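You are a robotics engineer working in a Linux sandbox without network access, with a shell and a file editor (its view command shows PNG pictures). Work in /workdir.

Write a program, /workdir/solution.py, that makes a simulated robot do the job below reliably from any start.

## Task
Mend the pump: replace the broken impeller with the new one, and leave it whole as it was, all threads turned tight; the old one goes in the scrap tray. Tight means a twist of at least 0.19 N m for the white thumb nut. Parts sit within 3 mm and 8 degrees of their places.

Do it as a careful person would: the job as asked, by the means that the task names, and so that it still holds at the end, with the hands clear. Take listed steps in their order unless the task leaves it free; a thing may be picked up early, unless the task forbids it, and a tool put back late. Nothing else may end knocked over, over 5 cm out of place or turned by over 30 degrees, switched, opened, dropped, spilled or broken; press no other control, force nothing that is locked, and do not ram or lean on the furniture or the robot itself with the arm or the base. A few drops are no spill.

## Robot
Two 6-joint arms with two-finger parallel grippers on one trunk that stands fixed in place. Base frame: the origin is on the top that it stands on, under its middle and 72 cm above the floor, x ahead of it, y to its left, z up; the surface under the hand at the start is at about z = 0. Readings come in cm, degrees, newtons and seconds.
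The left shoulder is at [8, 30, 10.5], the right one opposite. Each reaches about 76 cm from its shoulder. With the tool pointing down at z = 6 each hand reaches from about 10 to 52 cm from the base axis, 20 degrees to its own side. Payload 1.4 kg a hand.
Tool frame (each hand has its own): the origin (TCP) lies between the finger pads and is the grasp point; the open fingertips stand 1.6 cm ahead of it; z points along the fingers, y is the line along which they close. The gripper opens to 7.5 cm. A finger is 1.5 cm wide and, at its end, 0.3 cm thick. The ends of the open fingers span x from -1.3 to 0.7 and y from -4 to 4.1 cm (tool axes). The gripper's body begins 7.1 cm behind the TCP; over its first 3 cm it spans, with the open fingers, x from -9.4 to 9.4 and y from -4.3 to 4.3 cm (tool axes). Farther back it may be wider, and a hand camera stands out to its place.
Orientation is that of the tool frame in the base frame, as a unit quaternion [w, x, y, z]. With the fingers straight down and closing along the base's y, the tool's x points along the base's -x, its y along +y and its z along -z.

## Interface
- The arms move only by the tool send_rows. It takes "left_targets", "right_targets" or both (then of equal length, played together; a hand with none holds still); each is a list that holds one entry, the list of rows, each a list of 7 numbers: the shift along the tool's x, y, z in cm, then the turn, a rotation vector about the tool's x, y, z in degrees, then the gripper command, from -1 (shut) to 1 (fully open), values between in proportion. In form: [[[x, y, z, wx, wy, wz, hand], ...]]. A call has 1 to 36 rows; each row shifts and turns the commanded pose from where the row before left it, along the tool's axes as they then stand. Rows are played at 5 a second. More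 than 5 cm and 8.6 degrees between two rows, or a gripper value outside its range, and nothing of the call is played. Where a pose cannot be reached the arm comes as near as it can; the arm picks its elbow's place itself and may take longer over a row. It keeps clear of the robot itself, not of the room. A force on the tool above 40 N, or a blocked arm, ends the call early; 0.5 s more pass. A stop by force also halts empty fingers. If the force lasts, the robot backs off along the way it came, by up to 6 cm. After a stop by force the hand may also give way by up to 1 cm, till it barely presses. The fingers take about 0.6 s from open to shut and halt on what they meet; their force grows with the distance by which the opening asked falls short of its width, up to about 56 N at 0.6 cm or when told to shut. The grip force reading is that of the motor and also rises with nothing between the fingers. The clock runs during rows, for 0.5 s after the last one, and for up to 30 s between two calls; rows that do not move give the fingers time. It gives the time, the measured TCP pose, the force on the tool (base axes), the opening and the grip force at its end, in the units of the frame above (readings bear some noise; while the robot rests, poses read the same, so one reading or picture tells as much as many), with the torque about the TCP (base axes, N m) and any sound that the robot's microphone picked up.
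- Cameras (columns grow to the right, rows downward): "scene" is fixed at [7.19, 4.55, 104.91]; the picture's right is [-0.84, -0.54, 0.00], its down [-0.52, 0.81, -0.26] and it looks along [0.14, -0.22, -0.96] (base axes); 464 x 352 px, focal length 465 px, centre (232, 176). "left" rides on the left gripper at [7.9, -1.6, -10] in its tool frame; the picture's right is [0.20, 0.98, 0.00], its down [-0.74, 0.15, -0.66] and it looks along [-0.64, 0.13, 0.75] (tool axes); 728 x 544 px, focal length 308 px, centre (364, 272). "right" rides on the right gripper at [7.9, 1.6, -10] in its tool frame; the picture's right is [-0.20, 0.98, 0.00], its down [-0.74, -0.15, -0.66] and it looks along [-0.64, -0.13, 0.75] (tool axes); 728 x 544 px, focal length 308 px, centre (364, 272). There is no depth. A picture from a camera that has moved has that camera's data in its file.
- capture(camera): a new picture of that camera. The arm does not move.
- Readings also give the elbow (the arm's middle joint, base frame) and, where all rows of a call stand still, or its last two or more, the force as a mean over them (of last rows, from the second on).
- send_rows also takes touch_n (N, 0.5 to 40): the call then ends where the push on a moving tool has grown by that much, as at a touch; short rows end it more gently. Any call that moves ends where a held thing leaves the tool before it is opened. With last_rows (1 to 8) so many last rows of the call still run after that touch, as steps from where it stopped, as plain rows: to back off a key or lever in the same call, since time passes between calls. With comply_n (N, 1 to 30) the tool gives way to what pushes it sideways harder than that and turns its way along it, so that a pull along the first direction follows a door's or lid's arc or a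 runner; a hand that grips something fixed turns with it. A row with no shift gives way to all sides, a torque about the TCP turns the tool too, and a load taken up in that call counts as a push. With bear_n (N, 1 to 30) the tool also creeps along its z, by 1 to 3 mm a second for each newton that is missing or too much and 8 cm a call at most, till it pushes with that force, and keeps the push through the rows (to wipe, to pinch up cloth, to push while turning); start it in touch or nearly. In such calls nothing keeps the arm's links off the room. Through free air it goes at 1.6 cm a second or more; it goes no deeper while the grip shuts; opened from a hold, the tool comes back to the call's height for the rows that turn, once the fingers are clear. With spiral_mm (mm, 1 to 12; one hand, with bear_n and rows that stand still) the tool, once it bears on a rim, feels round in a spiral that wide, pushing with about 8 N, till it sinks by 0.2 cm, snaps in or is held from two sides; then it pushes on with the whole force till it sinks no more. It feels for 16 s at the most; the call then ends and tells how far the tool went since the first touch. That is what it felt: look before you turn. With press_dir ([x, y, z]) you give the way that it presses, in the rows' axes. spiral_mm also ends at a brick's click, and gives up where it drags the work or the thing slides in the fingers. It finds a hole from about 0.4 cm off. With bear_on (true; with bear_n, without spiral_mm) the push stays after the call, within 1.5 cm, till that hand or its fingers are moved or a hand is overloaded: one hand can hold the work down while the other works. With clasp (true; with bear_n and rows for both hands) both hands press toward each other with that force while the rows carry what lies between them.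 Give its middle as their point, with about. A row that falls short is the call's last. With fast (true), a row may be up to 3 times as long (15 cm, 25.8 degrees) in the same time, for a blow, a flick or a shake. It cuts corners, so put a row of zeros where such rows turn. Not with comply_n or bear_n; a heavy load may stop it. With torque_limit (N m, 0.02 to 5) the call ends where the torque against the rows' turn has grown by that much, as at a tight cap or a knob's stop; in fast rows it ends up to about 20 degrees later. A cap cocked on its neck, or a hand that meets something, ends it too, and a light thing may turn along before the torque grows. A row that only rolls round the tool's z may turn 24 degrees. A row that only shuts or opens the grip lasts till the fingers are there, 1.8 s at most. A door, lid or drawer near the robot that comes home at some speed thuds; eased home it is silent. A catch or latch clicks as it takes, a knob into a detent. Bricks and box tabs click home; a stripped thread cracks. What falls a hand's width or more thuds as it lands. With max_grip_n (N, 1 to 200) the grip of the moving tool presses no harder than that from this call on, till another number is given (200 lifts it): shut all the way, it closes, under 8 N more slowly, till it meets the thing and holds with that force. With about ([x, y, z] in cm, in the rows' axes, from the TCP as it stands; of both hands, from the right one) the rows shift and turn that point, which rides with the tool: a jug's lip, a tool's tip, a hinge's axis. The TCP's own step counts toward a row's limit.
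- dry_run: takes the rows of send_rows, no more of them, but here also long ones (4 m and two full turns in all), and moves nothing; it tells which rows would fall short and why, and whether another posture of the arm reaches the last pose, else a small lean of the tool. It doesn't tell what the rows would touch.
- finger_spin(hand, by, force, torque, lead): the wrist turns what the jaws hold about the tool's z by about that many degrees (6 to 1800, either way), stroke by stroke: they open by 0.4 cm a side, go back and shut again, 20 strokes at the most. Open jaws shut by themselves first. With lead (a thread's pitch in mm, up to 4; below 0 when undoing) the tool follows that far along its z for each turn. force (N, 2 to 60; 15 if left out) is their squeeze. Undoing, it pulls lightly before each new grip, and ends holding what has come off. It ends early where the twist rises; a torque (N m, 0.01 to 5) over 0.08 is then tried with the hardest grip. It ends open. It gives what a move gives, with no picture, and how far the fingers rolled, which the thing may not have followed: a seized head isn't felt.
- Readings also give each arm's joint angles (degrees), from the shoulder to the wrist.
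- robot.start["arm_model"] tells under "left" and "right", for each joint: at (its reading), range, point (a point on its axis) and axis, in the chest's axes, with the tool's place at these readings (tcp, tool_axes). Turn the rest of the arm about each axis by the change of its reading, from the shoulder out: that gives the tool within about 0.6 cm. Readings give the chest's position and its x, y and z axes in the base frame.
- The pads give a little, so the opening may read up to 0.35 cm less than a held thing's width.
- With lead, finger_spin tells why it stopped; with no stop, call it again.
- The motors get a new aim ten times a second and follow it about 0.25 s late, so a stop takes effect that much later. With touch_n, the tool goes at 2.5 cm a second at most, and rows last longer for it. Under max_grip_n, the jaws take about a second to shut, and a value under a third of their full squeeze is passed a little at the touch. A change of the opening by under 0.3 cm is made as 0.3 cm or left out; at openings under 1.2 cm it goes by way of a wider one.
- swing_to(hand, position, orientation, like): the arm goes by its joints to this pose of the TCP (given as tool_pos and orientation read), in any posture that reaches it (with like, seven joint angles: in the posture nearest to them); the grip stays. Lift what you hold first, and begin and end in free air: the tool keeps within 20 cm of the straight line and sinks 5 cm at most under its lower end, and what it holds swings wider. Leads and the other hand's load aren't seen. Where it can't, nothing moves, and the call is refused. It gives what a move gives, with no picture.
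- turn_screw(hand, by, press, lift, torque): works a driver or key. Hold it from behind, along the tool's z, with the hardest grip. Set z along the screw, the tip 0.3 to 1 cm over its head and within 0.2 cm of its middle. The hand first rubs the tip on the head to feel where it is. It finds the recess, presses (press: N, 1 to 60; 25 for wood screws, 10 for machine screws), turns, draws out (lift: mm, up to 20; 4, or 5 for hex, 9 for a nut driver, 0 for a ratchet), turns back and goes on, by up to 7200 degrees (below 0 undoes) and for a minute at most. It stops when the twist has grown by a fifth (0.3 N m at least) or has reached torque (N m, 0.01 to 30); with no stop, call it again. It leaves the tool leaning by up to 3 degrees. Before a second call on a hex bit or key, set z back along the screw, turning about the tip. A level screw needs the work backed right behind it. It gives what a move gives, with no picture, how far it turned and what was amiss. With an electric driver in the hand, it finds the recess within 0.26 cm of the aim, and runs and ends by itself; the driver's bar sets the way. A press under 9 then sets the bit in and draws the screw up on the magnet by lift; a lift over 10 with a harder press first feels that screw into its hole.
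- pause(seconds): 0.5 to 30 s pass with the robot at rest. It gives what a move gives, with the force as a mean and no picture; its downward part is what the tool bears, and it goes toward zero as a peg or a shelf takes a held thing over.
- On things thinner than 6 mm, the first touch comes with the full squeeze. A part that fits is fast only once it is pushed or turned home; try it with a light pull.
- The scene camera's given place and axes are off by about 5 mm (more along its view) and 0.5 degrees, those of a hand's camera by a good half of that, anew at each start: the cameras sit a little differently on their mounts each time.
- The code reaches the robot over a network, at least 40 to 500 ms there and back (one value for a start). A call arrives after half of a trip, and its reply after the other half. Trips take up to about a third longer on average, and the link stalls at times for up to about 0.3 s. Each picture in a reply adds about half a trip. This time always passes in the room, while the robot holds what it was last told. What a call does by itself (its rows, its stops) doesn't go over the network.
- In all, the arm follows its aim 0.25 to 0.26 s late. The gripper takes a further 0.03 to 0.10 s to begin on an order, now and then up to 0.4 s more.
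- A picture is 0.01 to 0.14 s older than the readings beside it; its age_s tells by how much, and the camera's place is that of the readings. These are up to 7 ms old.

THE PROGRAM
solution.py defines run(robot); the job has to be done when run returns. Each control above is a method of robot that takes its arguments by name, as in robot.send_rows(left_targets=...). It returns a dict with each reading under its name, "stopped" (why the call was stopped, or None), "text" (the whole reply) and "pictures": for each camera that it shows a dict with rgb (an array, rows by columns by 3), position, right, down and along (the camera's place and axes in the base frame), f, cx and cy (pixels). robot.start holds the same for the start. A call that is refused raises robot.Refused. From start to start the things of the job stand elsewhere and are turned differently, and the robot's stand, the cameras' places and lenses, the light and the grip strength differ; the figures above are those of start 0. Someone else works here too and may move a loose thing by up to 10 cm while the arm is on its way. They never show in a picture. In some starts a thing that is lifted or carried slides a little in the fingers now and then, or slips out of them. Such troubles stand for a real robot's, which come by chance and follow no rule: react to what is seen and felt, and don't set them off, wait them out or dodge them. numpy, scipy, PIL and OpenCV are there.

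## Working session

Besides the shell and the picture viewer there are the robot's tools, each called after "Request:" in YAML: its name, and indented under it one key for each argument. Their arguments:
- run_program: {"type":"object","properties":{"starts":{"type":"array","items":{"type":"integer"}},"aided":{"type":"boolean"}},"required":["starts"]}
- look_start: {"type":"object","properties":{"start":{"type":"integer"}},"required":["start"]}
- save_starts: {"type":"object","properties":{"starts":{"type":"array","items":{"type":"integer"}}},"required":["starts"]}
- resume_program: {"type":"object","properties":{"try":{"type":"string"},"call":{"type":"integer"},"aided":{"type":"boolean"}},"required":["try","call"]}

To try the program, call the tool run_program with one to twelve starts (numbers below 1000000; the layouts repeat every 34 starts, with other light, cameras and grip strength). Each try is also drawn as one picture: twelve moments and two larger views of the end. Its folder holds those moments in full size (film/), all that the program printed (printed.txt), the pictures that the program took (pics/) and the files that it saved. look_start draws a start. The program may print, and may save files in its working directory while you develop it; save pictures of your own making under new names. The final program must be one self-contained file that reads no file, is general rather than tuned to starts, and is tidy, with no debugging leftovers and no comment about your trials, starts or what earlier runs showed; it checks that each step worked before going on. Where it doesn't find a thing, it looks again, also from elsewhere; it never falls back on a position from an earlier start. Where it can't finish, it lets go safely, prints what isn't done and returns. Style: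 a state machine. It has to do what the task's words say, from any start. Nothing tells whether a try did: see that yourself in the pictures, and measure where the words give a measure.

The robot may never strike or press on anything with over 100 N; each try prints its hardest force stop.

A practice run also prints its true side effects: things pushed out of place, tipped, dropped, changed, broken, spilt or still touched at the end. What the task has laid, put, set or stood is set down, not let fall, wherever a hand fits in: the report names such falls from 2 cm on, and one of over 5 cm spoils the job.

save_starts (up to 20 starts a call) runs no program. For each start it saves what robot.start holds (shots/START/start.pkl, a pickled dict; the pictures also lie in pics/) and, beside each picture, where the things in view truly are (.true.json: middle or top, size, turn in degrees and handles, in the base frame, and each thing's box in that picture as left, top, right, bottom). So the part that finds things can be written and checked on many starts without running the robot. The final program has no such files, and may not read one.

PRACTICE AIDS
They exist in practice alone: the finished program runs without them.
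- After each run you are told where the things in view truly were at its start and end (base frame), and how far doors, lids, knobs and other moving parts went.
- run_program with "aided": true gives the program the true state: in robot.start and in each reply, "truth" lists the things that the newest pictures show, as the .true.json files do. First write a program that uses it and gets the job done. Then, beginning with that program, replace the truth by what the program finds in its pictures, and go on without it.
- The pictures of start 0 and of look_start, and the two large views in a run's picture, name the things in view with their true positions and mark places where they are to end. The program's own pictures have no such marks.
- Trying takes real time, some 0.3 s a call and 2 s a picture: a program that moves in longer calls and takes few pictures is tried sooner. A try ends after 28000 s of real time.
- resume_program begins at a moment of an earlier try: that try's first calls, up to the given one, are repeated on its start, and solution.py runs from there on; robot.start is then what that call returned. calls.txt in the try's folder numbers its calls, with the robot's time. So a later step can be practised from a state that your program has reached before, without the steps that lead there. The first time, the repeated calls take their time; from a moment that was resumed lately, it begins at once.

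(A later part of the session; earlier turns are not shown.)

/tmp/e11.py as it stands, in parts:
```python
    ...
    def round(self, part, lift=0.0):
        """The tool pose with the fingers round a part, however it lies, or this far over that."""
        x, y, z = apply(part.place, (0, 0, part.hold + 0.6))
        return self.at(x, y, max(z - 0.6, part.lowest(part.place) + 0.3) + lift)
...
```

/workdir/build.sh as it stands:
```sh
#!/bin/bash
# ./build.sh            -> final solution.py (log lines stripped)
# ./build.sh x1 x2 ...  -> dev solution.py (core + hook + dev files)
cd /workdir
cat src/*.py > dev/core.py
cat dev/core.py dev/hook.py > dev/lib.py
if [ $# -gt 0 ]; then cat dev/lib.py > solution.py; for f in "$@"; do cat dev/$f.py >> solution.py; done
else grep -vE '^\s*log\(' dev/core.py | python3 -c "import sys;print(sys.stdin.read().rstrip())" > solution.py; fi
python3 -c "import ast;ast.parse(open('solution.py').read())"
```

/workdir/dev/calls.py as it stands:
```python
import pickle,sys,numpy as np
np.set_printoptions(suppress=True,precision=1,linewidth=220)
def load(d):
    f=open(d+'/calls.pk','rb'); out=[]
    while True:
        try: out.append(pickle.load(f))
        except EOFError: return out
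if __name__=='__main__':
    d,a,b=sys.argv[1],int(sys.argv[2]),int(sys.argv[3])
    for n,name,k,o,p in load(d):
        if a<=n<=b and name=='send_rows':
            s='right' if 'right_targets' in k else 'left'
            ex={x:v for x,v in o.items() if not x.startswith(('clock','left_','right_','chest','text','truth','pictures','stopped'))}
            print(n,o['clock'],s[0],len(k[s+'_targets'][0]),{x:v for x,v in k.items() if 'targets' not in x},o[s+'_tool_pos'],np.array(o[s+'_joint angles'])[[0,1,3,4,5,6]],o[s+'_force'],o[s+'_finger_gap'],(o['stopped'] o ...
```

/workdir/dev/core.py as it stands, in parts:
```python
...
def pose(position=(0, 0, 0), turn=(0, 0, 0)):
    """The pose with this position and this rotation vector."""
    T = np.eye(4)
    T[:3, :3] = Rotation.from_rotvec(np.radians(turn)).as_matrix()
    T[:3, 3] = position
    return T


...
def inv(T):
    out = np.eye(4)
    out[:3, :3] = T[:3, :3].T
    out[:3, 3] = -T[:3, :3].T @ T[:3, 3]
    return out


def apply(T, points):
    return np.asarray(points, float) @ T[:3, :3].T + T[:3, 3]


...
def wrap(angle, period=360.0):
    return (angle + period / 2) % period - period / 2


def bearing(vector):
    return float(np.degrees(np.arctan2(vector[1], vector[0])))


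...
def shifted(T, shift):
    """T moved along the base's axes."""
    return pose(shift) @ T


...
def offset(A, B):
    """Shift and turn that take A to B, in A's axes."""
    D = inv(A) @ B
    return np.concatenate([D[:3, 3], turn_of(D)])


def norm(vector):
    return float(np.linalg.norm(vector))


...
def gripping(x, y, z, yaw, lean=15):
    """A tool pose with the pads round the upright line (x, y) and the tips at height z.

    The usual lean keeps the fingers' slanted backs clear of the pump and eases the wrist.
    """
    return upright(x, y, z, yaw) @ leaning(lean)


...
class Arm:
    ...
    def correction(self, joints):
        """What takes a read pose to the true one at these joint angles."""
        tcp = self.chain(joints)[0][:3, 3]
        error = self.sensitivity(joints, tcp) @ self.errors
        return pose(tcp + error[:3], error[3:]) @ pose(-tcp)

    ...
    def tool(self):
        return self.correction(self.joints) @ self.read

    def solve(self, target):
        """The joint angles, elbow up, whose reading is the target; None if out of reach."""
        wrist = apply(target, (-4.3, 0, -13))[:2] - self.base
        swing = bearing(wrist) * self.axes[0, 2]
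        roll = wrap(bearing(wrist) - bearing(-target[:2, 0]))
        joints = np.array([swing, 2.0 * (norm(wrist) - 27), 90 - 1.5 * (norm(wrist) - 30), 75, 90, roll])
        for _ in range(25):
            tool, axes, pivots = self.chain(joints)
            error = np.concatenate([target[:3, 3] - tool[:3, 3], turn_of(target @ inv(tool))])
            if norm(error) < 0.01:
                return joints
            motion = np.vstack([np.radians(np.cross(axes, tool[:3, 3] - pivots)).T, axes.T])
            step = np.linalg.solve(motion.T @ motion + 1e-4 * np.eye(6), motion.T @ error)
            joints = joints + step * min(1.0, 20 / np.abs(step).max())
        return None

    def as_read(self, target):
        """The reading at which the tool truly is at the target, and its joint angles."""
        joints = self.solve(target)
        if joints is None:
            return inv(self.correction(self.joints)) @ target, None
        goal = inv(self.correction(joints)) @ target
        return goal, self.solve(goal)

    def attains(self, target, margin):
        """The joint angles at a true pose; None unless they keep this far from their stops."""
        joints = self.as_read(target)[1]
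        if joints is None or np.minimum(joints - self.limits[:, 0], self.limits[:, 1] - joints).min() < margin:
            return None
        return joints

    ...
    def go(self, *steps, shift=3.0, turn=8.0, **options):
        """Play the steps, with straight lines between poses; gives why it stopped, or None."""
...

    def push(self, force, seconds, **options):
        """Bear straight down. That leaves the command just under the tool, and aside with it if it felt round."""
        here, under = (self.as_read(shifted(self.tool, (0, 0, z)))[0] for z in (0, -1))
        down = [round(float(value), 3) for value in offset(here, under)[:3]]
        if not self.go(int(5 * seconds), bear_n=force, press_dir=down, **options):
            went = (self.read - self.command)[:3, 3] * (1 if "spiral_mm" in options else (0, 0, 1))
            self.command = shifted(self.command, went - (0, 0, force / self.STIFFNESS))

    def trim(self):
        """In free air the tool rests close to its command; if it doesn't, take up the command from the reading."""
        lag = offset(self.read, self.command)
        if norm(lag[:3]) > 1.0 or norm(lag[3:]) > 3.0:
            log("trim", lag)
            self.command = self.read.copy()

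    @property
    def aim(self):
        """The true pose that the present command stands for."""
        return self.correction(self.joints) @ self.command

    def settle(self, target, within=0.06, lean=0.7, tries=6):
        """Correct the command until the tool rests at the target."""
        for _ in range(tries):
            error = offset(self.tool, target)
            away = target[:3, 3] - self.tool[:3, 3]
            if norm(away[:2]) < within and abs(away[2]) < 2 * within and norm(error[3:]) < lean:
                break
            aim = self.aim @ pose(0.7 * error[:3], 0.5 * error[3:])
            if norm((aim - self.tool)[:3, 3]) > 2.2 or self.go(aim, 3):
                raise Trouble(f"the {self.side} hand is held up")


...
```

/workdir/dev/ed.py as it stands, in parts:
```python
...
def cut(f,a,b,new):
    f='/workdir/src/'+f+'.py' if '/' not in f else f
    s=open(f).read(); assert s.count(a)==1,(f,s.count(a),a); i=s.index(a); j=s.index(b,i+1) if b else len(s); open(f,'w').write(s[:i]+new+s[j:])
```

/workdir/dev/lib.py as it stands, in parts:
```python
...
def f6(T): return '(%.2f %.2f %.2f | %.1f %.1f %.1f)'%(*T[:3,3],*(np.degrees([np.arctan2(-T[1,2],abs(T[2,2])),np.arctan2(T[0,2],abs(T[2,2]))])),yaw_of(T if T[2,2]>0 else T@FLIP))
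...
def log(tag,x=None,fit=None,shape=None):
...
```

```bash
cd /workdir; grep -n "thumb nut 2" runs/034_start1039/log.txt | head; cat > /tmp/e8.py <<'E'
import sys; sys.path.insert(0,'dev')
from ed import *
cut('d_arm','    def solve(self, target):','        for _ in range(25):','''    def solve(self, target, joints=None):
        """The joint angles, elbow up or near the given ones, whose reading is the target; None if out of reach."""
        if joints is None:
            wrist = apply(target, (-4.3, 0, -13))[:2] - self.base
            swing, reach = bearing(wrist) * self.axes[0, 2], norm(wrist)
            roll = wrap(bearing(wrist) - bearing(-target[:2, 0]))
            joints = np.array([swing, 2.0 * (reach - 27), 90 - 1.5 * (reach - 30), 75, 90, roll])
''')
E
cat dev/ed.py
```

```text
92:  #93 see thumb nut 2 0.77 n=60 (22.43 -2.61 0.14 | 0.0 -0.0 0.2) | 
284:  #348 pic thumb nut 2
285:screw_on_nut: the thumb nut 2 is not where it was
294:  #358 see thumb nut 2 0.75 n=60 (27.12 -5.79 0.04 | 0.0 0.0 0.2) | 
295:  #360 see thumb nut 2 0.68 n=60 (27.13 -5.81 -0.01 | 0.0 0.0 0.2) | 
def sub(f,a,b):
    f='/workdir/src/'+f+'.py' if '/' not in f else f
    s=open(f).read(); assert s.count(a)==1,(f,s.count(a),a); open(f,'w').write(s.replace(a,b))
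def cut(f,a,b,new):
    f='/workdir/src/'+f+'.py' if '/' not in f else f
    s=open(f).read(); assert s.count(a)==1,(f,s.count(a),a); i=s.index(a); j=s.index(b,i+1) if b else len(s); open(f,'w').write(s[:i]+new+s[j:])
```

```bash
cd /workdir; python3 /tmp/e8.py; cat > /tmp/e9.py <<'E'
import sys; sys.path.insert(0,'dev')
from ed import *
cut('d_arm','    def as_read(self, target):','    def attains','''    def as_read(self, target):
        """The reading at which the tool truly is at the target, and its joint angles (None if out of reach)."""
        goal, joints = inv(self.correction(self.joints)) @ target, self.solve(target)
        for _ in range(3):
            if joints is not None:
                goal = inv(self.correction(joints)) @ target
                joints = self.solve(goal, joints)
        return goal, joints

''')
cut('d_arm','    def push(self, force','    def settle','''    def push(self, force, seconds, **options):
        """Bear straight down. That leaves the command just under the tool."""
        here, under = (self.as_read(shifted(self.tool, (0, 0, z)))[0] for z in (0, -1))
        down = [round(float(value), 3) for value in offset(here, under)[:3]]
        if not self.go(int(5 * seconds), bear_n=force, press_dir=down, **options):
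            self.command = shifted(self.command, (0, 0, (self.read - self.command)[2, 3] - force / self.STIFFNESS))

    def catch_up(self):
        """Creep up till the faintest force stops the hand; after a stop, the command starts from the reading again."""
        if not self.go(shifted(self.aim, (0, 0, 0.6)), shift=0.1, touch_n=0.5):
            log("NO STOP", self)
            self.command = self.read.copy()

    @property
    def astray(self):
        """Whether the tool rests farther from its command than it does in free air."""
        lag = offset(self.read, self.command)
        return norm(lag[:3]) > 0.7 or norm(lag[3:]) > 2.8

    @property
    def aim(self):
        """The true pose that the present command stands for."""
        joints = self.solve(self.command, self.joints)
        return self.correction(self.joints if joints is None else joints) @ self.command

''')
E
python3 /tmp/e9.py; cat > dev/exp.py <<'E'
def experiment(job,robot):
    a=job.workers[0].arm
    def show(t): print('X',t,a.reply['clock'],f6(a.read),'lag',offset(a.read,a.command),a.force,(a.reply['stopped'] or '')[:150])
    P=gripping(42,-20,6,15)
    a.go(0.0,shifted(a.tool,(0,0,1)),P,3); show('free')
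    for k in range(4):
        a.go(shifted(P,(k%2*2-1,k//2*2-1,0)),3); show('moved')
        a.catch_up(); show(' caught')
        a.go(shifted(P,(0,0,1)),P,3); show(' back')
    for force in (8,8,25):
        a.go(gripping(42,-20,1.5,15),3); a.go(gripping(42,-20,-2,15),shift=0.15,touch_n=6); show('touch')
        a.push(5,1.4); show('push')
        a.push(force,1,spiral_mm=6); show('spiral')
        a.catch_up(); show(' caught')
        a.go(shifted(P,(0,0,1)),P,3); show(' back')
E
./build.sh exp xa; grep -n "trim" src/*.py
```

```text
src/f1_mover.py:124:        self.arm.trim()
src/f1_mover.py:166:        self.arm.trim()
```

Request:
run_program:
  starts: [1029,1042]
  aided: true

```text
start 1029: the program ran to its end; ended at 99 s after 31 calls; force stops 0; side effects: none; picture: runs/035_start1029/film.png
truly, at the start (base frame, cm): drain pump body middle [19.3, -3.6, 5.2], turned -120.0 degrees; new impeller middle [25.1, 22.3, 1.9], turned -88.0 degrees; grey pump cover middle [20.2, -4.2, 10.0], turned -120.0 degrees; orange shaft cap middle [19.3, -3.6, 10.3], turned -120.0 degrees; white thumb nut middle [23.9, -6.3, 9.2], turned -120.0 degrees; white thumb nut middle [19.2, 1.8, 9.2], turned -120.0 degrees; white thumb nut middle [14.6, -6.4, 9.2], turned -120.0 degrees; scrap tray top [25.1, -32.2, 0.4], turned -74.0 degrees; blue spares tray middle [25.1, 22.3, 0.6], turned -88.0 degrees; scrap tray middle [25.1, -32.2, 1.3], turned -74.0 degrees; pump leaflet middle [58.3, -4.8, 13.3], turned -93.0 degrees
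truly, at the end (base frame, cm): drain pump body middle [19.3, -3.6, 5.2], turned -120.0 degrees; new impeller middle [25.1, 22.3, 1.9], turned -88.0 degrees; grey pump cover middle [20.2, -4.2, 10.0], turned -120.0 degrees; orange shaft cap middle [19.3, -3.6, 10.3], turned -120.0 degrees; white thumb nut middle [23.9, -6.3, 9.2], turned -120.0 degrees; white thumb nut middle [19.2, 1.8, 9.2], turned -120.0 degrees; white thumb nut middle [14.6, -6.4, 9.2], turned -120.0 degrees; scrap tray top [25.1, -32.2, 0.4], turned -74.0 degrees; blue spares tray middle [25.1, 22.3, 0.6], turned -88.0 degrees; scrap tray middle [25.1, -32.2, 1.3], turned -74.0 degrees; pump leaflet middle [58.3, -4.8, 13.3], turned -93.0 degrees
 -1.9] 
X  caught 19.0 (42.73 -19.16 7.97 | -4.1 15.4 14.7) lag [0. 0. 0. 0. 0. 0.] [ 1.3  0.4 -0.2] stopped in row 5 (right hand): the force on the tool changed by as much as was asked; the commanded pose no
X  back 20.6 (41.48 -20.17 7.52 | -3.4 14.0 14.0) lag [-0.2   0.03 -0.13 -0.39 -0.67 -0.94] [3.5 2.1 0.2] 
X touch 24.9 (41.47 -20.15 2.19 | -3.4 14.3 13.9) lag [0. 0. 0. 0. 0. 0.] [3.1 0.9 4. ] stopped in row 11 (right hand): the force on the tool changed by as much as was asked; the commanded pose now li
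X push 26.9 (41.46 -20.09 2.11 | -3.6 14.3 14.0) lag [ 0.05 -0.06  0.18  0.13  0.03  0.11] [0.7 0.7 6.8] 
X spiral 43.7 (41.49 -19.80 1.96 | -1.1 12.8 15.0) lag [ 0.18 -0.32  0.29 -1.79 -1.97  1.38] [-5.6 -3.7  8.6] 
X  caught 44.9 (41.49 -19.87 2.05 | -0.9 12.7 15.0) lag [0. 0. 0. 0. 0. 0.] [3.1 1.3 4.9] stopped in row 3 (right hand): the force on the tool changed by as much as was asked; the commanded pose now l
X  back 46.9 (41.73 -20.10 7.64 | -3.5 14.5 14.4) lag [ 0.08  0.02 -0.09 -0.42 -0.09 -0.58] [3.  2.  0.4] 
X touch 51.2 (41.59 -20.15 2.17 | -3.8 14.6 14.3) lag [0. 0. 0. 0. 0. 0.] [2.6 2.3 4.2] stopped in row 11 (right hand): the force on the tool changed by as much as was asked; the commanded pose now li
X push 53.2 (41.56 -20.09 2.12 | -3.7 14.5 14.3) lag [ 0.04 -0.07  0.19  0.01 -0.11 -0.  ] [-0.7  0.6  6.8] 
X spiral 70.0 (41.58 -19.72 1.97 | -1.5 13.0 15.5) lag [ 0.17 -0.41  0.29 -1.75 -2.09  1.49] [-5.  -2.4 10.4] 
X  caught 71.1 (41.58 -19.81 2.09 | -1.5 13.1 15.5) lag [0. 0. 0. 0. 0. 0.] [ 0.3 -0.6  3.9] stopped in row 2 (right hand): the force on the tool changed by as much as was asked; the commanded pose no
X  back 73.1 (41.47 -20.14 7.56 | -3.5 14.1 14.7) lag [-0.2   0.   -0.09 -0.32 -0.56 -0.25] [4.8 1.7 0.6] 
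X touch 77.5 (41.50 -20.07 2.16 | -3.8 14.5 14.6) lag [0. 0. 0. 0. 0. 0.] [-0.1  0.5  2.8] stopped in row 11 (right hand): the force on the tool changed by as much as was asked; the commanded pose now
X push 79.5 (41.50 -20.11 2.12 | -3.9 14.5 14.5) lag [ 0.04  0.04  0.19  0.1   0.   -0.14] [-1.1  0.2  6.2] 
X spiral 96.3 (41.63 -20.34 1.98 | -4.9 11.9 14.1) lag [ 0.27  0.26  0.93  1.7  -2.22 -0.73] [ 0.1  2.8 10.3] 
X  caught 97.4 (41.58 -20.24 2.05 | -5.1 11.9 14.1) lag [0. 0. 0. 0. 0. 0.] [-0.4  1.2  3.6] stopped in row 3 (right hand): the force on the tool changed by as much as was asked; the commanded pose no
X  back 99.5 (41.74 -20.01 7.66 | -4.3 14.4 15.1) lag [ 0.11 -0.06 -0.08  0.34 -0.01  0.02] [2.7 0.2 0.7]

start 1042: the program ran to its end; ended at 105 s after 31 calls; force stops 0; side effects: none; picture: runs/035_start1042/film.png
truly, at the start (base frame, cm): drain pump body middle [18.1, -3.3, 5.2], turned -57.0 degrees; new impeller middle [26.1, 27.1, 1.9], turned -90.0 degrees; grey pump cover middle [19.0, -2.7, 10.0], turned -57.0 degrees; orange shaft cap middle [18.1, -3.3, 10.3], turned -57.0 degrees; white thumb nut middle [22.6, -0.3, 9.2], turned -57.0 degrees; white thumb nut middle [13.2, -0.8, 9.2], turned -57.0 degrees; white thumb nut middle [18.4, -8.7, 9.2], turned -57.0 degrees; scrap tray top [23.3, -23.6, 0.4], turned -93.0 degrees; blue spares tray middle [26.1, 27.1, 0.6], turned -90.0 degrees; scrap tray middle [23.3, -23.6, 1.3], turned -93.0 degrees; pump leaflet middle [56.2, -0.7, 13.3], turned -94.0 degrees
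truly, at the end (base frame, cm): drain pump body middle [18.1, -3.3, 5.2], turned -57.0 degrees; new impeller middle [26.1, 27.1, 1.9], turned -90.0 degrees; grey pump cover middle [19.0, -2.7, 10.0], turned -57.0 degrees; orange shaft cap middle [18.1, -3.3, 10.3], turned -57.0 degrees; white thumb nut middle [22.6, -0.3, 9.2], turned -57.0 degrees; white thumb nut middle [13.2, -0.8, 9.2], turned -57.0 degrees; white thumb nut middle [18.4, -8.7, 9.2], turned -57.0 degrees; scrap tray top [23.3, -23.6, 0.4], turned -93.0 degrees; blue spares tray middle [26.1, 27.1, 0.6], turned -90.0 degrees; scrap tray middle [23.3, -23.6, 1.3], turned -93.0 degrees; pump leaflet middle [56.6, -0.7, 13.3], turned -93.0 degrees
X moved 18.2 (42.88 -19.14 7.90 | -4.4 15.8 14.9) lag [ 0.27  0.1   0.13  0.03  1.37 -0.13] [-4.7 -1.6 -1.8] 
X  caught 20.3 (42.94 -19.13 8.46 | -4.3 15.7 14.7) lag [0. 0. 0. 0. 0. 0.] [-4.5 -1.4 -0.6] 
X  back 22.0 (41.40 -20.22 7.49 | -3.5 13.7 14.4) lag [-0.3   0.06 -0.14 -0.2  -0.88 -0.63] [3.7 1.9 0. ] 
X touch 27.0 (41.42 -20.23 1.94 | -3.7 14.2 14.3) lag [0. 0. 0. 0. 0. 0.] [-4.4 -1.6 -0.4] stopped in row 13 (right hand): the force on the tool changed by as much as was asked; the commanded pose now
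X push 29.3 (41.43 -20.24 1.88 | -3.7 14.0 14.3) lag [ 0.06  0.01  0.18  0.01 -0.11 -0.  ] [-2.3  0.1  7.1] 
X spiral 46.2 (41.44 -19.87 1.75 | -0.9 13.4 15.4) lag [ 0.18 -0.33  0.29 -2.44 -1.37  1.46] [-5.  -3.  10.3] 
X  caught 47.5 (41.42 -19.93 1.87 | -0.6 13.6 15.4) lag [0. 0. 0. 0. 0. 0.] [-0.8  0.7  3.8] stopped in row 3 (right hand): the force on the tool changed by as much as was asked; the commanded pose no
X  back 49.7 (41.65 -20.05 7.66 | -4.1 14.6 14.7) lag [ 0.02 -0.04 -0.05  0.06  0.09 -0.29] [2.7 1.3 1.1] 
X touch 54.5 (41.56 -20.05 2.00 | -3.8 14.3 14.7) lag [0. 0. 0. 0. 0. 0.] [-3.4 -1.7  0.4] stopped in row 12 (right hand): the force on the tool changed by as much as was asked; the commanded pose now
X push 56.6 (41.58 -20.12 1.94 | -4.0 14.2 14.7) lag [ 0.05  0.07  0.19  0.23  0.03 -0.03] [-1.4  0.8  4.9] 
X spiral 73.9 (41.56 -19.74 1.78 | -1.5 13.4 15.7) lag [ 0.15 -0.29  0.29 -1.86 -1.42  1.27] [-5.  -2.5 10.3] 
X  caught 75.0 (41.57 -19.82 1.88 | -1.4 13.5 15.7) lag [0. 0. 0. 0. 0. 0.] [ 0.4 -0.9  3.4] stopped in row 2 (right hand): the force on the tool changed by as much as was asked; the commanded pose no
X  back 77.2 (41.67 -20.08 7.60 | -3.8 14.5 14.7) lag [ 0.02 -0.01 -0.11 -0.14 -0.05 -0.25] [3.  0.7 0.6] 
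X touch 82.0 (41.53 -20.11 1.96 | -3.7 14.3 14.7) lag [0. 0. 0. 0. 0. 0.] [-1.8  0.1  3.2] stopped in row 12 (right hand): the force on the tool changed by as much as was asked; the commanded pose now
X push 84.2 (41.52 -20.10 1.94 | -3.7 14.3 14.7) lag [ 0.04 -0.01  0.19  0.    0.    0.  ] [-0.9  0.   4.3] 
X spiral 101.6 (41.53 -19.75 1.75 | -1.2 12.7 15.7) lag [ 0.31 -0.31  0.93 -1.89 -2.11  1.28] [-4.8 -1.5  8.4] 
X  caught 102.9 (41.53 -19.85 1.84 | -1.1 12.7 15.9) lag [0. 0. 0. 0. 0. 0.] [ 0.  -0.1  2.5] stopped in row 3 (right hand): the force on the tool changed by as much as was asked; the commanded pose n
X  back 105.1 (41.71 -20.02 7.67 | -3.8 14.6 14.7) lag [ 0.08 -0.06 -0.05 -0.16  0.05 -0.25] [2.  1.1 1.5]
```

```bash
cd /workdir; for s in 1029 1042; do grep -E "caught|NO STOP|back" runs/035_start$s/log.txt | head -12 | cut -c1-175; done; python3 - <<'E'
import sys; sys.path.insert(0,'dev')
from calls import load
for n,name,k,o,p in load('runs/035_start1029'):
    if o['stopped']: print(n,o['stopped']); 
    if n>20: break
E
```

```text
X  caught 5.5 (40.65 -21.08 7.54 | -4.1 14.1 14.5) lag [0. 0. 0. 0. 0. 0.] [-2.9 -0.4 -0.6] stopped in row 3 (right hand): the force on the tool changed by as much as was aske
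X  back 7.1 (41.37 -20.15 7.92 | -4.2 14.9 15.5) lag [-0.2  -0.02  0.28  0.12  0.43  0.52] [-0.3 -0.3  0.5] 
X  caught 10.2 (42.70 -20.95 8.20 | -4.0 15.3 15.1) lag [0. 0. 0. 0. 0. 0.] [-0.9  0.   1. ] stopped in row 6 (right hand): the force on the tool changed by as much as was ask
X  back 11.8 (41.35 -20.31 7.46 | -3.9 13.7 16.1) lag [-0.38  0.13 -0.15  0.12 -0.76  1.08] [ 4.4 -0.2  0.3] 
X  caught 14.5 (40.39 -19.23 7.51 | -4.1 13.6 16.2) lag [0. 0. 0. 0. 0. 0.] [-3.1 -1.6 -0.9] stopped in row 3 (right hand): the force on the tool changed by as much as was ask
X  back 16.1 (41.49 -20.05 7.90 | -3.7 15.0 14.6) lag [-0.06 -0.08  0.22 -0.33  0.38 -0.35] [0.8 0.6 2.1] 
X  caught 19.0 (42.73 -19.16 7.97 | -4.1 15.4 14.7) lag [0. 0. 0. 0. 0. 0.] [ 1.3  0.4 -0.2] stopped in row 5 (right hand): the force on the tool changed by as much as was ask
X  back 20.6 (41.48 -20.17 7.52 | -3.4 14.0 14.0) lag [-0.2   0.03 -0.13 -0.39 -0.67 -0.94] [3.5 2.1 0.2] 
X  caught 44.9 (41.49 -19.87 2.05 | -0.9 12.7 15.0) lag [0. 0. 0. 0. 0. 0.] [3.1 1.3 4.9] stopped in row 3 (right hand): the force on the tool changed by as much as was asked;
X  back 46.9 (41.73 -20.10 7.64 | -3.5 14.5 14.4) lag [ 0.08  0.02 -0.09 -0.42 -0.09 -0.58] [3.  2.  0.4] 
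X  caught 71.1 (41.58 -19.81 2.09 | -1.5 13.1 15.5) lag [0. 0. 0. 0. 0. 0.] [ 0.3 -0.6  3.9] stopped in row 2 (right hand): the force on the tool changed by as much as was ask
X  back 73.1 (41.47 -20.14 7.56 | -3.5 14.1 14.7) lag [-0.2   0.   -0.09 -0.32 -0.56 -0.25] [4.8 1.7 0.6] 
X  caught 5.8 (40.48 -21.08 7.66 | -3.9 14.1 14.6) lag [0. 0. 0. 0. 0. 0.] [-0.2  0.8 -1. ] stopped in row 3 (right hand): the force on the tool changed by as much as was aske
X  back 7.6 (41.62 -20.09 7.90 | -4.3 14.9 15.5) lag [ 0.05 -0.01  0.19  0.23  0.44  0.5 ] [ 0.5 -0.8  1.9] 
X  caught 10.4 (42.85 -21.14 7.90 | -4.1 15.5 14.7) lag [0. 0. 0. 0. 0. 0.] [-4.1 -0.3  0. ] stopped in row 3 (right hand): the force on the tool changed by as much as was ask
X  back 12.2 (41.31 -20.02 7.55 | -4.0 13.4 16.3) lag [-0.31 -0.16 -0.08  0.3  -1.08  1.29] [2.9 1.4 1.2] 
X  caught 14.9 (40.26 -19.04 7.43 | -4.0 13.1 16.2) lag [0. 0. 0. 0. 0. 0.] [4.1 1.4 1.1] stopped in row 3 (right hand): the force on the tool changed by as much as was asked;
X  back 16.7 (41.60 -20.21 7.92 | -4.1 15.3 14.0) lag [-0.    0.1   0.23 -0.12  0.77 -0.95] [0.4 0.  0.3] 
  #12 t=20.3 NO STOP (43.34 -19.02 6.77 | 0.4 -1.2 14.8) lag=[-0.34  0.02 -0.17] F=[-4.5 -1.4 -0.6] Tz=0.0 gap=0.0   | 
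X  caught 20.3 (42.94 -19.13 8.46 | -4.3 15.7 14.7) lag [0. 0. 0. 0. 0. 0.] [-4.5 -1.4 -0.6] 
X  back 22.0 (41.40 -20.22 7.49 | -3.5 13.7 14.4) lag [-0.3   0.06 -0.14 -0.2  -0.88 -0.63] [3.7 1.9 0. ] 
X  caught 47.5 (41.42 -19.93 1.87 | -0.6 13.6 15.4) lag [0. 0. 0. 0. 0. 0.] [-0.8  0.7  3.8] stopped in row 3 (right hand): the force on the tool changed by as much as was ask
X  back 49.7 (41.65 -20.05 7.66 | -4.1 14.6 14.7) lag [ 0.02 -0.04 -0.05  0.06  0.09 -0.29] [2.7 1.3 1.1] 
X  caught 75.0 (41.57 -19.82 1.88 | -1.4 13.5 15.7) lag [0. 0. 0. 0. 0. 0.] [ 0.4 -0.9  3.4] stopped in row 2 (right hand): the force on the tool changed by as much as was ask
3 stopped in row 3 (right hand): the force on the tool changed by as much as was asked; the commanded pose now lies on the row's line, as far along as the tool got
6 stopped in row 6 (right hand): the force on the tool changed by as much as was asked; the commanded pose now lies on the row's line, as far along as the tool got
9 stopped in row 3 (right hand): the force on the tool changed by as much as was asked; the commanded pose now lies on the row's line, as far along as the tool got
12 stopped in row 5 (right hand): the force on the tool changed by as much as was asked; the commanded pose now lies on the row's line, as far along as the tool got
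15 stopped in row 11 (right hand): the force on the tool changed by as much as was asked; the commanded pose now lies on the row's line, as far along as the tool got
18 stopped in row 3 (right hand): the force on the tool changed by as much as was asked; the commanded pose now lies on the row's line, as far along as the tool got
21 stopped in row 11 (right hand): the force on the tool changed by as much as was asked; the commanded pose now lies on the row's line, as far along as the tool got
```

```bash
cd /workdir; python3 - <<'E'
import sys,glob,re,collections; sys.path.insert(0,'dev')
from calls import load
C=collections.Counter()
for d in glob.glob('runs/03[345]_start*'):
    for n,name,k,o,p in load(d):
        if o.get('stopped'): C[re.sub(r'\d+|right|left','#',o['stopped'])]+=1
for t,c in C.most_common(): print(c,t)
for n,name,k,o,p in load('runs/035_start1029'):
    if 15<=n<=19: print(n,{x:v for x,v in k.items() if 'targets' not in x},k['right_targets'][0][:2],o['right_tool_pos'],np.round(o['right_joint angles'],1) if 0 else o['right_joint angles'],{x:v for x,v in o.items() if not x.startswith(('clock','left_','right_','chest','truth'))})
E
head -20 runs/035_start1029/calls.txt | cut -c1-200
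```

```text
219 stopped in row # (# hand): the force on the tool changed by as much as was asked; the commanded pose now lies on the row's line, as far along as the tool got
54 stopped in row # (# hand): the torque grew by the amount asked; the commanded pose is now the measured one
4 stopped in row # (# hand): it sank and bears again, or is held from two sides; the commanded pose is now the measured one
2 stopped in row # (# hand): the held thing # the tool; the commanded pose is now the measured one
2 stopped in row # (# hand): the force on the tool passed its limit at # N (the readings are from after the stop); the commanded pose is now the measured one
15 {'touch_n': 6} [[0.04, 0.0, 0.14, -0.0, 0.0, -0.0, -1.0], [0.04, 0.0, 0.14, -0.0, 0.0, -0.0, -1.0]] [41.47, -20.15, 2.19] [15.6, 20.6, 0.0, 103.3, 41.4, 90.5, 1.6] {'stopped': "stopped in row 11 (right hand): the force on the tool changed by as much as was asked; the commanded pose now lies on the row's line, as far along as the tool got", "right joints allow a turn about the tool's z of": [120.0, -120.0], 'stopped in row 11 (right hand)': "the force on the tool changed by as much as was asked; the commanded pose now lies on the row's line, as far along as the tool got"}
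16 {'bear_n': 5, 'press_dir': [0.253, 0.003, 0.967]} [[0.0, 0.0, 0.0, 0.0, 0.0, 0.0, -1.0], [0.0, 0.0, 0.0, 0.0, 0.0, 0.0, -1.0]] [41.46, -20.09, 2.11] [15.7, 20.7, 0.0, 103.3, 41.3, 90.5, 1.6] {'stopped': None, "right joints allow a turn about the tool's z of": [120.0, -120.0]}
17 {'bear_n': 8, 'press_dir': [0.254, 0.001, 0.967], 'spiral_mm': 6} [[0.0, 0.0, 0.0, 0.0, 0.0, 0.0, -1.0], [0.0, 0.0, 0.0, 0.0, 0.0, 0.0, -1.0]] [41.49, -19.8, 1.96] [17.1, 22.8, 0.0, 100.6, 44.0, 92.7, 1.8] {'stopped': None, "right joints allow a turn about the tool's z of": [120.0, -120.0], 'the right tool went since the first touch': [0.04, 0.09, -0.01]}
18 {'touch_n': 0.5} [[-0.03, -0.0, -0.1, 0.0, 0.0, 0.0, -1.0], [-0.02, -0.0, -0.09, 0.0, 0.0, 0.0, -1.0]] [41.49, -19.87, 2.05] [17.0, 22.8, 0.0, 100.3, 44.5, 92.9, 1.7] {'stopped': "stopped in row 3 (right hand): the force on the tool changed by as much as was asked; the commanded pose now lies on the row's line, as far along as the tool got", "right joints allow a turn about the tool's z of": [120.0, -120.0], 'stopped in row 3 (right hand)': "the force on the tool changed by as much as was asked; the commanded pose now lies on the row's line, as far along as the tool got"}
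19 {} [[-0.51, -0.18, -2.15, -0.81, -0.82, 0.12, -1.0], [-0.53, -0.15, -2.15, -0.81, -0.82, 0.12, -1.0]] [41.73, -20.1, 7.64] [15.6, 18.1, 0.0, 93.9, 53.1, 90.6, 1.2] {'stopped': None, "right joints allow a turn about the tool's z of": [120.0, -120.0]}
1 2.8 s send_rows
2 4.2 s send_rows
3 5.5 s send_rows
4 7.1 s send_rows
5 8.5 s send_rows
6 10.2 s send_rows
7 11.8 s send_rows
8 13.2 s send_rows
9 14.5 s send_rows
10 16.1 s send_rows
11 17.5 s send_rows
12 19.0 s send_rows
13 20.6 s send_rows
14 22.2 s send_rows
15 24.9 s send_rows
16 26.9 s send_rows
17 43.7 s send_rows
18 44.9 s send_rows
19 46.9 s send_rows
20 48.5 s send_rows
```

```bash
cd /workdir; cat > dev/exp.py <<'E'
def experiment(job,robot):
    a=job.workers[0].arm
    def show(t): print('  X',t,a.reply['clock'],f6(a.read),'lag',offset(a.read,a.command),a.force,(a.reply['stopped'] or '')[:20])
    P=gripping(42,-20,6,15)
    a.go(0.0,shifted(a.tool,(0,0,1)),P,3); show('free')
    for k in range(7):
        a.go(shifted(P,(2,2,0))@pose(turn=(0,0,10)),P,3); show('moved')
        a.catch_up()
    a.go(shifted(P,(0,0,1)),P,3); show('end')
    for k in range(2):
        a.go(gripping(42,-20,1.5,15),3); a.go(gripping(42,-20,-2,15),shift=0.15,touch_n=6); show('touch')
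        a.push(5,1.4); show('push')
        a.push(8,1,spiral_mm=6); show('spiral')
        a.go(shifted(a.aim,(0,0,3)),3); show('lifted')
        a.catch_up(); show(' caught')
        a.go(shifted(P,(0,0,1)),P,3); show(' back')
    for k in range(3):
        a.go(gripping(42,-20,1.5,15),3); a.go(gripping(42,-20,-2,15),shift=0.15,touch_n=6); show('touch')
        a.push(20,1.6); show('push20')
        a.go(shifted(P,(0,0,1)),P,3); show(' back')
E
./build.sh exp xa
```

```text
(no output)
```

Request:
run_program:
  starts: [1029]
  aided: true

```text
start 1029: the program ran to its end; ended at 109 s after 42 calls; force stops 0; side effects: none; picture: runs/036_start1029/film.png
truly, at the start (base frame, cm): drain pump body middle [19.3, -3.6, 5.2], turned -120.0 degrees; new impeller middle [25.1, 22.3, 1.9], turned -88.0 degrees; grey pump cover middle [20.2, -4.2, 10.0], turned -120.0 degrees; orange shaft cap middle [19.3, -3.6, 10.3], turned -120.0 degrees; white thumb nut middle [23.9, -6.3, 9.2], turned -120.0 degrees; white thumb nut middle [19.2, 1.8, 9.2], turned -120.0 degrees; white thumb nut middle [14.6, -6.4, 9.2], turned -120.0 degrees; scrap tray top [25.1, -32.2, 0.4], turned -74.0 degrees; blue spares tray middle [25.1, 22.3, 0.6], turned -88.0 degrees; scrap tray middle [25.1, -32.2, 1.3], turned -74.0 degrees; pump leaflet middle [58.3, -4.8, 13.3], turned -93.0 degrees
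truly, at the end (base frame, cm): drain pump body middle [19.3, -3.6, 5.2], turned -120.0 degrees; new impeller middle [25.1, 22.3, 1.9], turned -88.0 degrees; grey pump cover middle [20.2, -4.2, 10.0], turned -120.0 degrees; orange shaft cap middle [19.3, -3.6, 10.3], turned -120.0 degrees; white thumb nut middle [23.9, -6.3, 9.2], turned -120.0 degrees; white thumb nut middle [19.2, 1.8, 9.2], turned -120.0 degrees; white thumb nut middle [14.6, -6.4, 9.2], turned -120.0 degrees; scrap tray top [25.1, -32.2, 0.4], turned -74.0 degrees; blue spares tray middle [25.1, 22.3, 0.6], turned -88.0 degrees; scrap tray middle [25.1, -32.2, 1.3], turned -74.0 degrees; pump leaflet middle [58.3, -4.8, 13.3], turned -93.0 degrees
```

```bash
cd /workdir; cut -c1-150 runs/036_start1029/log.txt
```

```text
  X free 2.8 (41.58 -19.94 7.53 | -4.3 13.9 14.5) lag [-0.05 -0.17 -0.17  0.46 -0.56 -0.59] [2.7 1.4 0.2] 
  X moved 4.8 (41.53 -20.01 7.54 | -3.9 14.0 14.5) lag [-0.11 -0.11 -0.14  0.11 -0.49 -0.54] [2.9 0.9 0.3] 
  X moved 7.8 (41.57 -20.25 7.49 | -3.9 14.5 14.8) lag [-0.15  0.13 -0.18 -0.02 -0.05 -0.16] [3.8 1.8 0.5] 
  X moved 10.9 (41.52 -19.93 7.64 | -3.9 14.3 15.1) lag [-0.08 -0.2  -0.04  0.02 -0.16  0.07] [ 3.   0.8 -0.8] 
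  X moved 14.3 (41.67 -20.19 7.65 | -3.9 14.5 15.2) lag [ 0.    0.09 -0.06 -0.08 -0.06  0.19] [4.6 1.4 0.7] 
  X moved 17.5 (41.52 -20.12 7.47 | -3.8 14.4 15.0) lag [-0.17 -0.01 -0.2  -0.1  -0.17 -0.04] [4.1 1.6 0.1] 
  X moved 20.7 (41.53 -20.09 7.71 | -3.9 14.6 15.2) lag [-0.09 -0.03  0.04 -0.1   0.05  0.19] [ 4.   1.1 -0.3] 
  X moved 24.1 (41.62 -20.00 7.43 | -3.9 14.4 15.0) lag [-0.06 -0.1  -0.26  0.01 -0.15 -0.05] [3.9 0.8 0.5] 
  X end 26.8 (41.60 -20.17 7.74 | -4.0 14.5 15.0) lag [-0.03  0.06  0.05 -0.01 -0.04 -0.04] [1.5 0.6 2.2] 
  X touch 31.3 (41.65 -20.20 2.17 | -4.0 14.8 15.0) lag [0. 0. 0. 0. 0. 0.] [2.4 0.5 3.7] stopped in row 12 (r
  X push 33.3 (41.64 -20.20 2.14 | -4.0 14.8 15.0) lag [ 0.04 -0.    0.19  0.    0.    0.  ] [1.9 1.  6.4] 
  X spiral 50.1 (41.79 -20.44 1.97 | -5.1 12.2 14.5) lag [ 0.14  0.26  0.29  1.71 -2.21 -0.73] [ 0.1  2.9 12.5] 
  X lifted 51.5 (42.87 -20.68 4.33 | -4.5 14.6 14.8) lag [ 0.93  0.78 -0.59  0.56 -0.04 -0.19] [-0.4  0.1 -2.4] 
  X  caught 53.0 (42.82 -20.55 4.60 | -4.6 14.5 15.1) lag [0. 0. 0. 0. 0. 0.] [-1.  -0.5 -0.7] stopped in row 4 (ri
  X  back 54.8 (41.72 -20.39 7.77 | -3.9 14.7 15.8) lag [ 0.03  0.3   0.06 -0.15  0.15  0.79] [ 2.7 -0.5  0.7] 
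  X touch 59.4 (41.60 -20.40 2.16 | -3.9 14.7 15.8) lag [0. 0. 0. 0. 0. 0.] [-4.7 -0.5  0.5] stopped in row 11 (r
  X push 61.5 (41.60 -20.41 2.15 | -3.7 14.7 15.7) lag [ 0.05  0.01  0.19 -0.13 -0.01 -0.1 ] [-3.1 -1.5  1.9] 
  X spiral 78.7 (41.78 -20.78 1.97 | -4.6 12.2 14.2) lag [ 0.15  0.41  0.29  1.36 -2.23 -1.73] [ 0.3  2.2 12.5] 
  X lifted 80.1 (43.10 -21.10 4.38 | -3.8 14.8 14.8) lag [ 1.15  1.06 -0.62 -0.14  0.11 -0.91] [ 0.   0.7 -2. ] 
  X  caught 81.3 (43.00 -21.21 4.40 | -3.7 14.6 14.6) lag [0. 0. 0. 0. 0. 0.] [3.2 0.7 0.4] stopped in row 3 (ri
  X  back 83.1 (41.56 -20.02 7.58 | -4.0 14.7 16.2) lag [-0.08 -0.1  -0.1   0.02  0.17  1.24] [3.6 0.7 0.9] 
  X touch 87.7 (41.43 -20.19 2.15 | -3.9 14.6 16.0) lag [0. 0. 0. 0. 0. 0.] [-2.   0.   2.4] stopped in row 12 (r
  X push20 89.9 (41.37 -20.20 1.95 | -4.0 14.7 16.0) lag [ 0.14 -0.    0.76  0.1   0.13 -0.01] [ 0.  -0.4 19.9] 
  X  back 91.9 (41.91 -20.10 7.72 | -4.1 15.0 15.4) lag [ 0.26  0.07 -0.05 -0.02  0.52  0.43] [1.1 1.4 1.4] 
  X touch 96.4 (41.66 -20.04 2.16 | -4.0 14.6 15.4) lag [0. 0. 0. 0. 0. 0.] [-4.  -1.6  0.1] stopped in row 12 (r
  X push20 98.6 (41.62 -20.13 1.96 | -4.0 14.6 15.4) lag [ 0.14  0.08  0.76 -0.   -0.01 -0.02] [-1.4  0.3 20.9] 
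  X  back 100.6 (41.84 -20.15 7.73 | -4.0 14.7 14.8) lag [ 0.19  0.1  -0.02 -0.05  0.18 -0.16] [2.6 1.4 0.3] 
  X touch 105.1 (41.66 -20.12 2.16 | -4.0 14.6 15.0) lag [0. 0. 0. 0. 0. 0.] [-1.   0.6  3.2] stopped in row 11 (r
  X push20 107.3 (41.62 -20.15 1.93 | -4.0 14.7 14.8) lag [ 0.16  0.02  0.75 -0.03  0.11 -0.11] [-2.9 -0.7 19. ] 
  X  back 109.3 (41.71 -20.22 7.68 | -4.0 14.8 14.8) lag [ 0.04  0.14 -0.03 -0.06  0.3  -0.15] [-0.4  0.1  0. ] 
```

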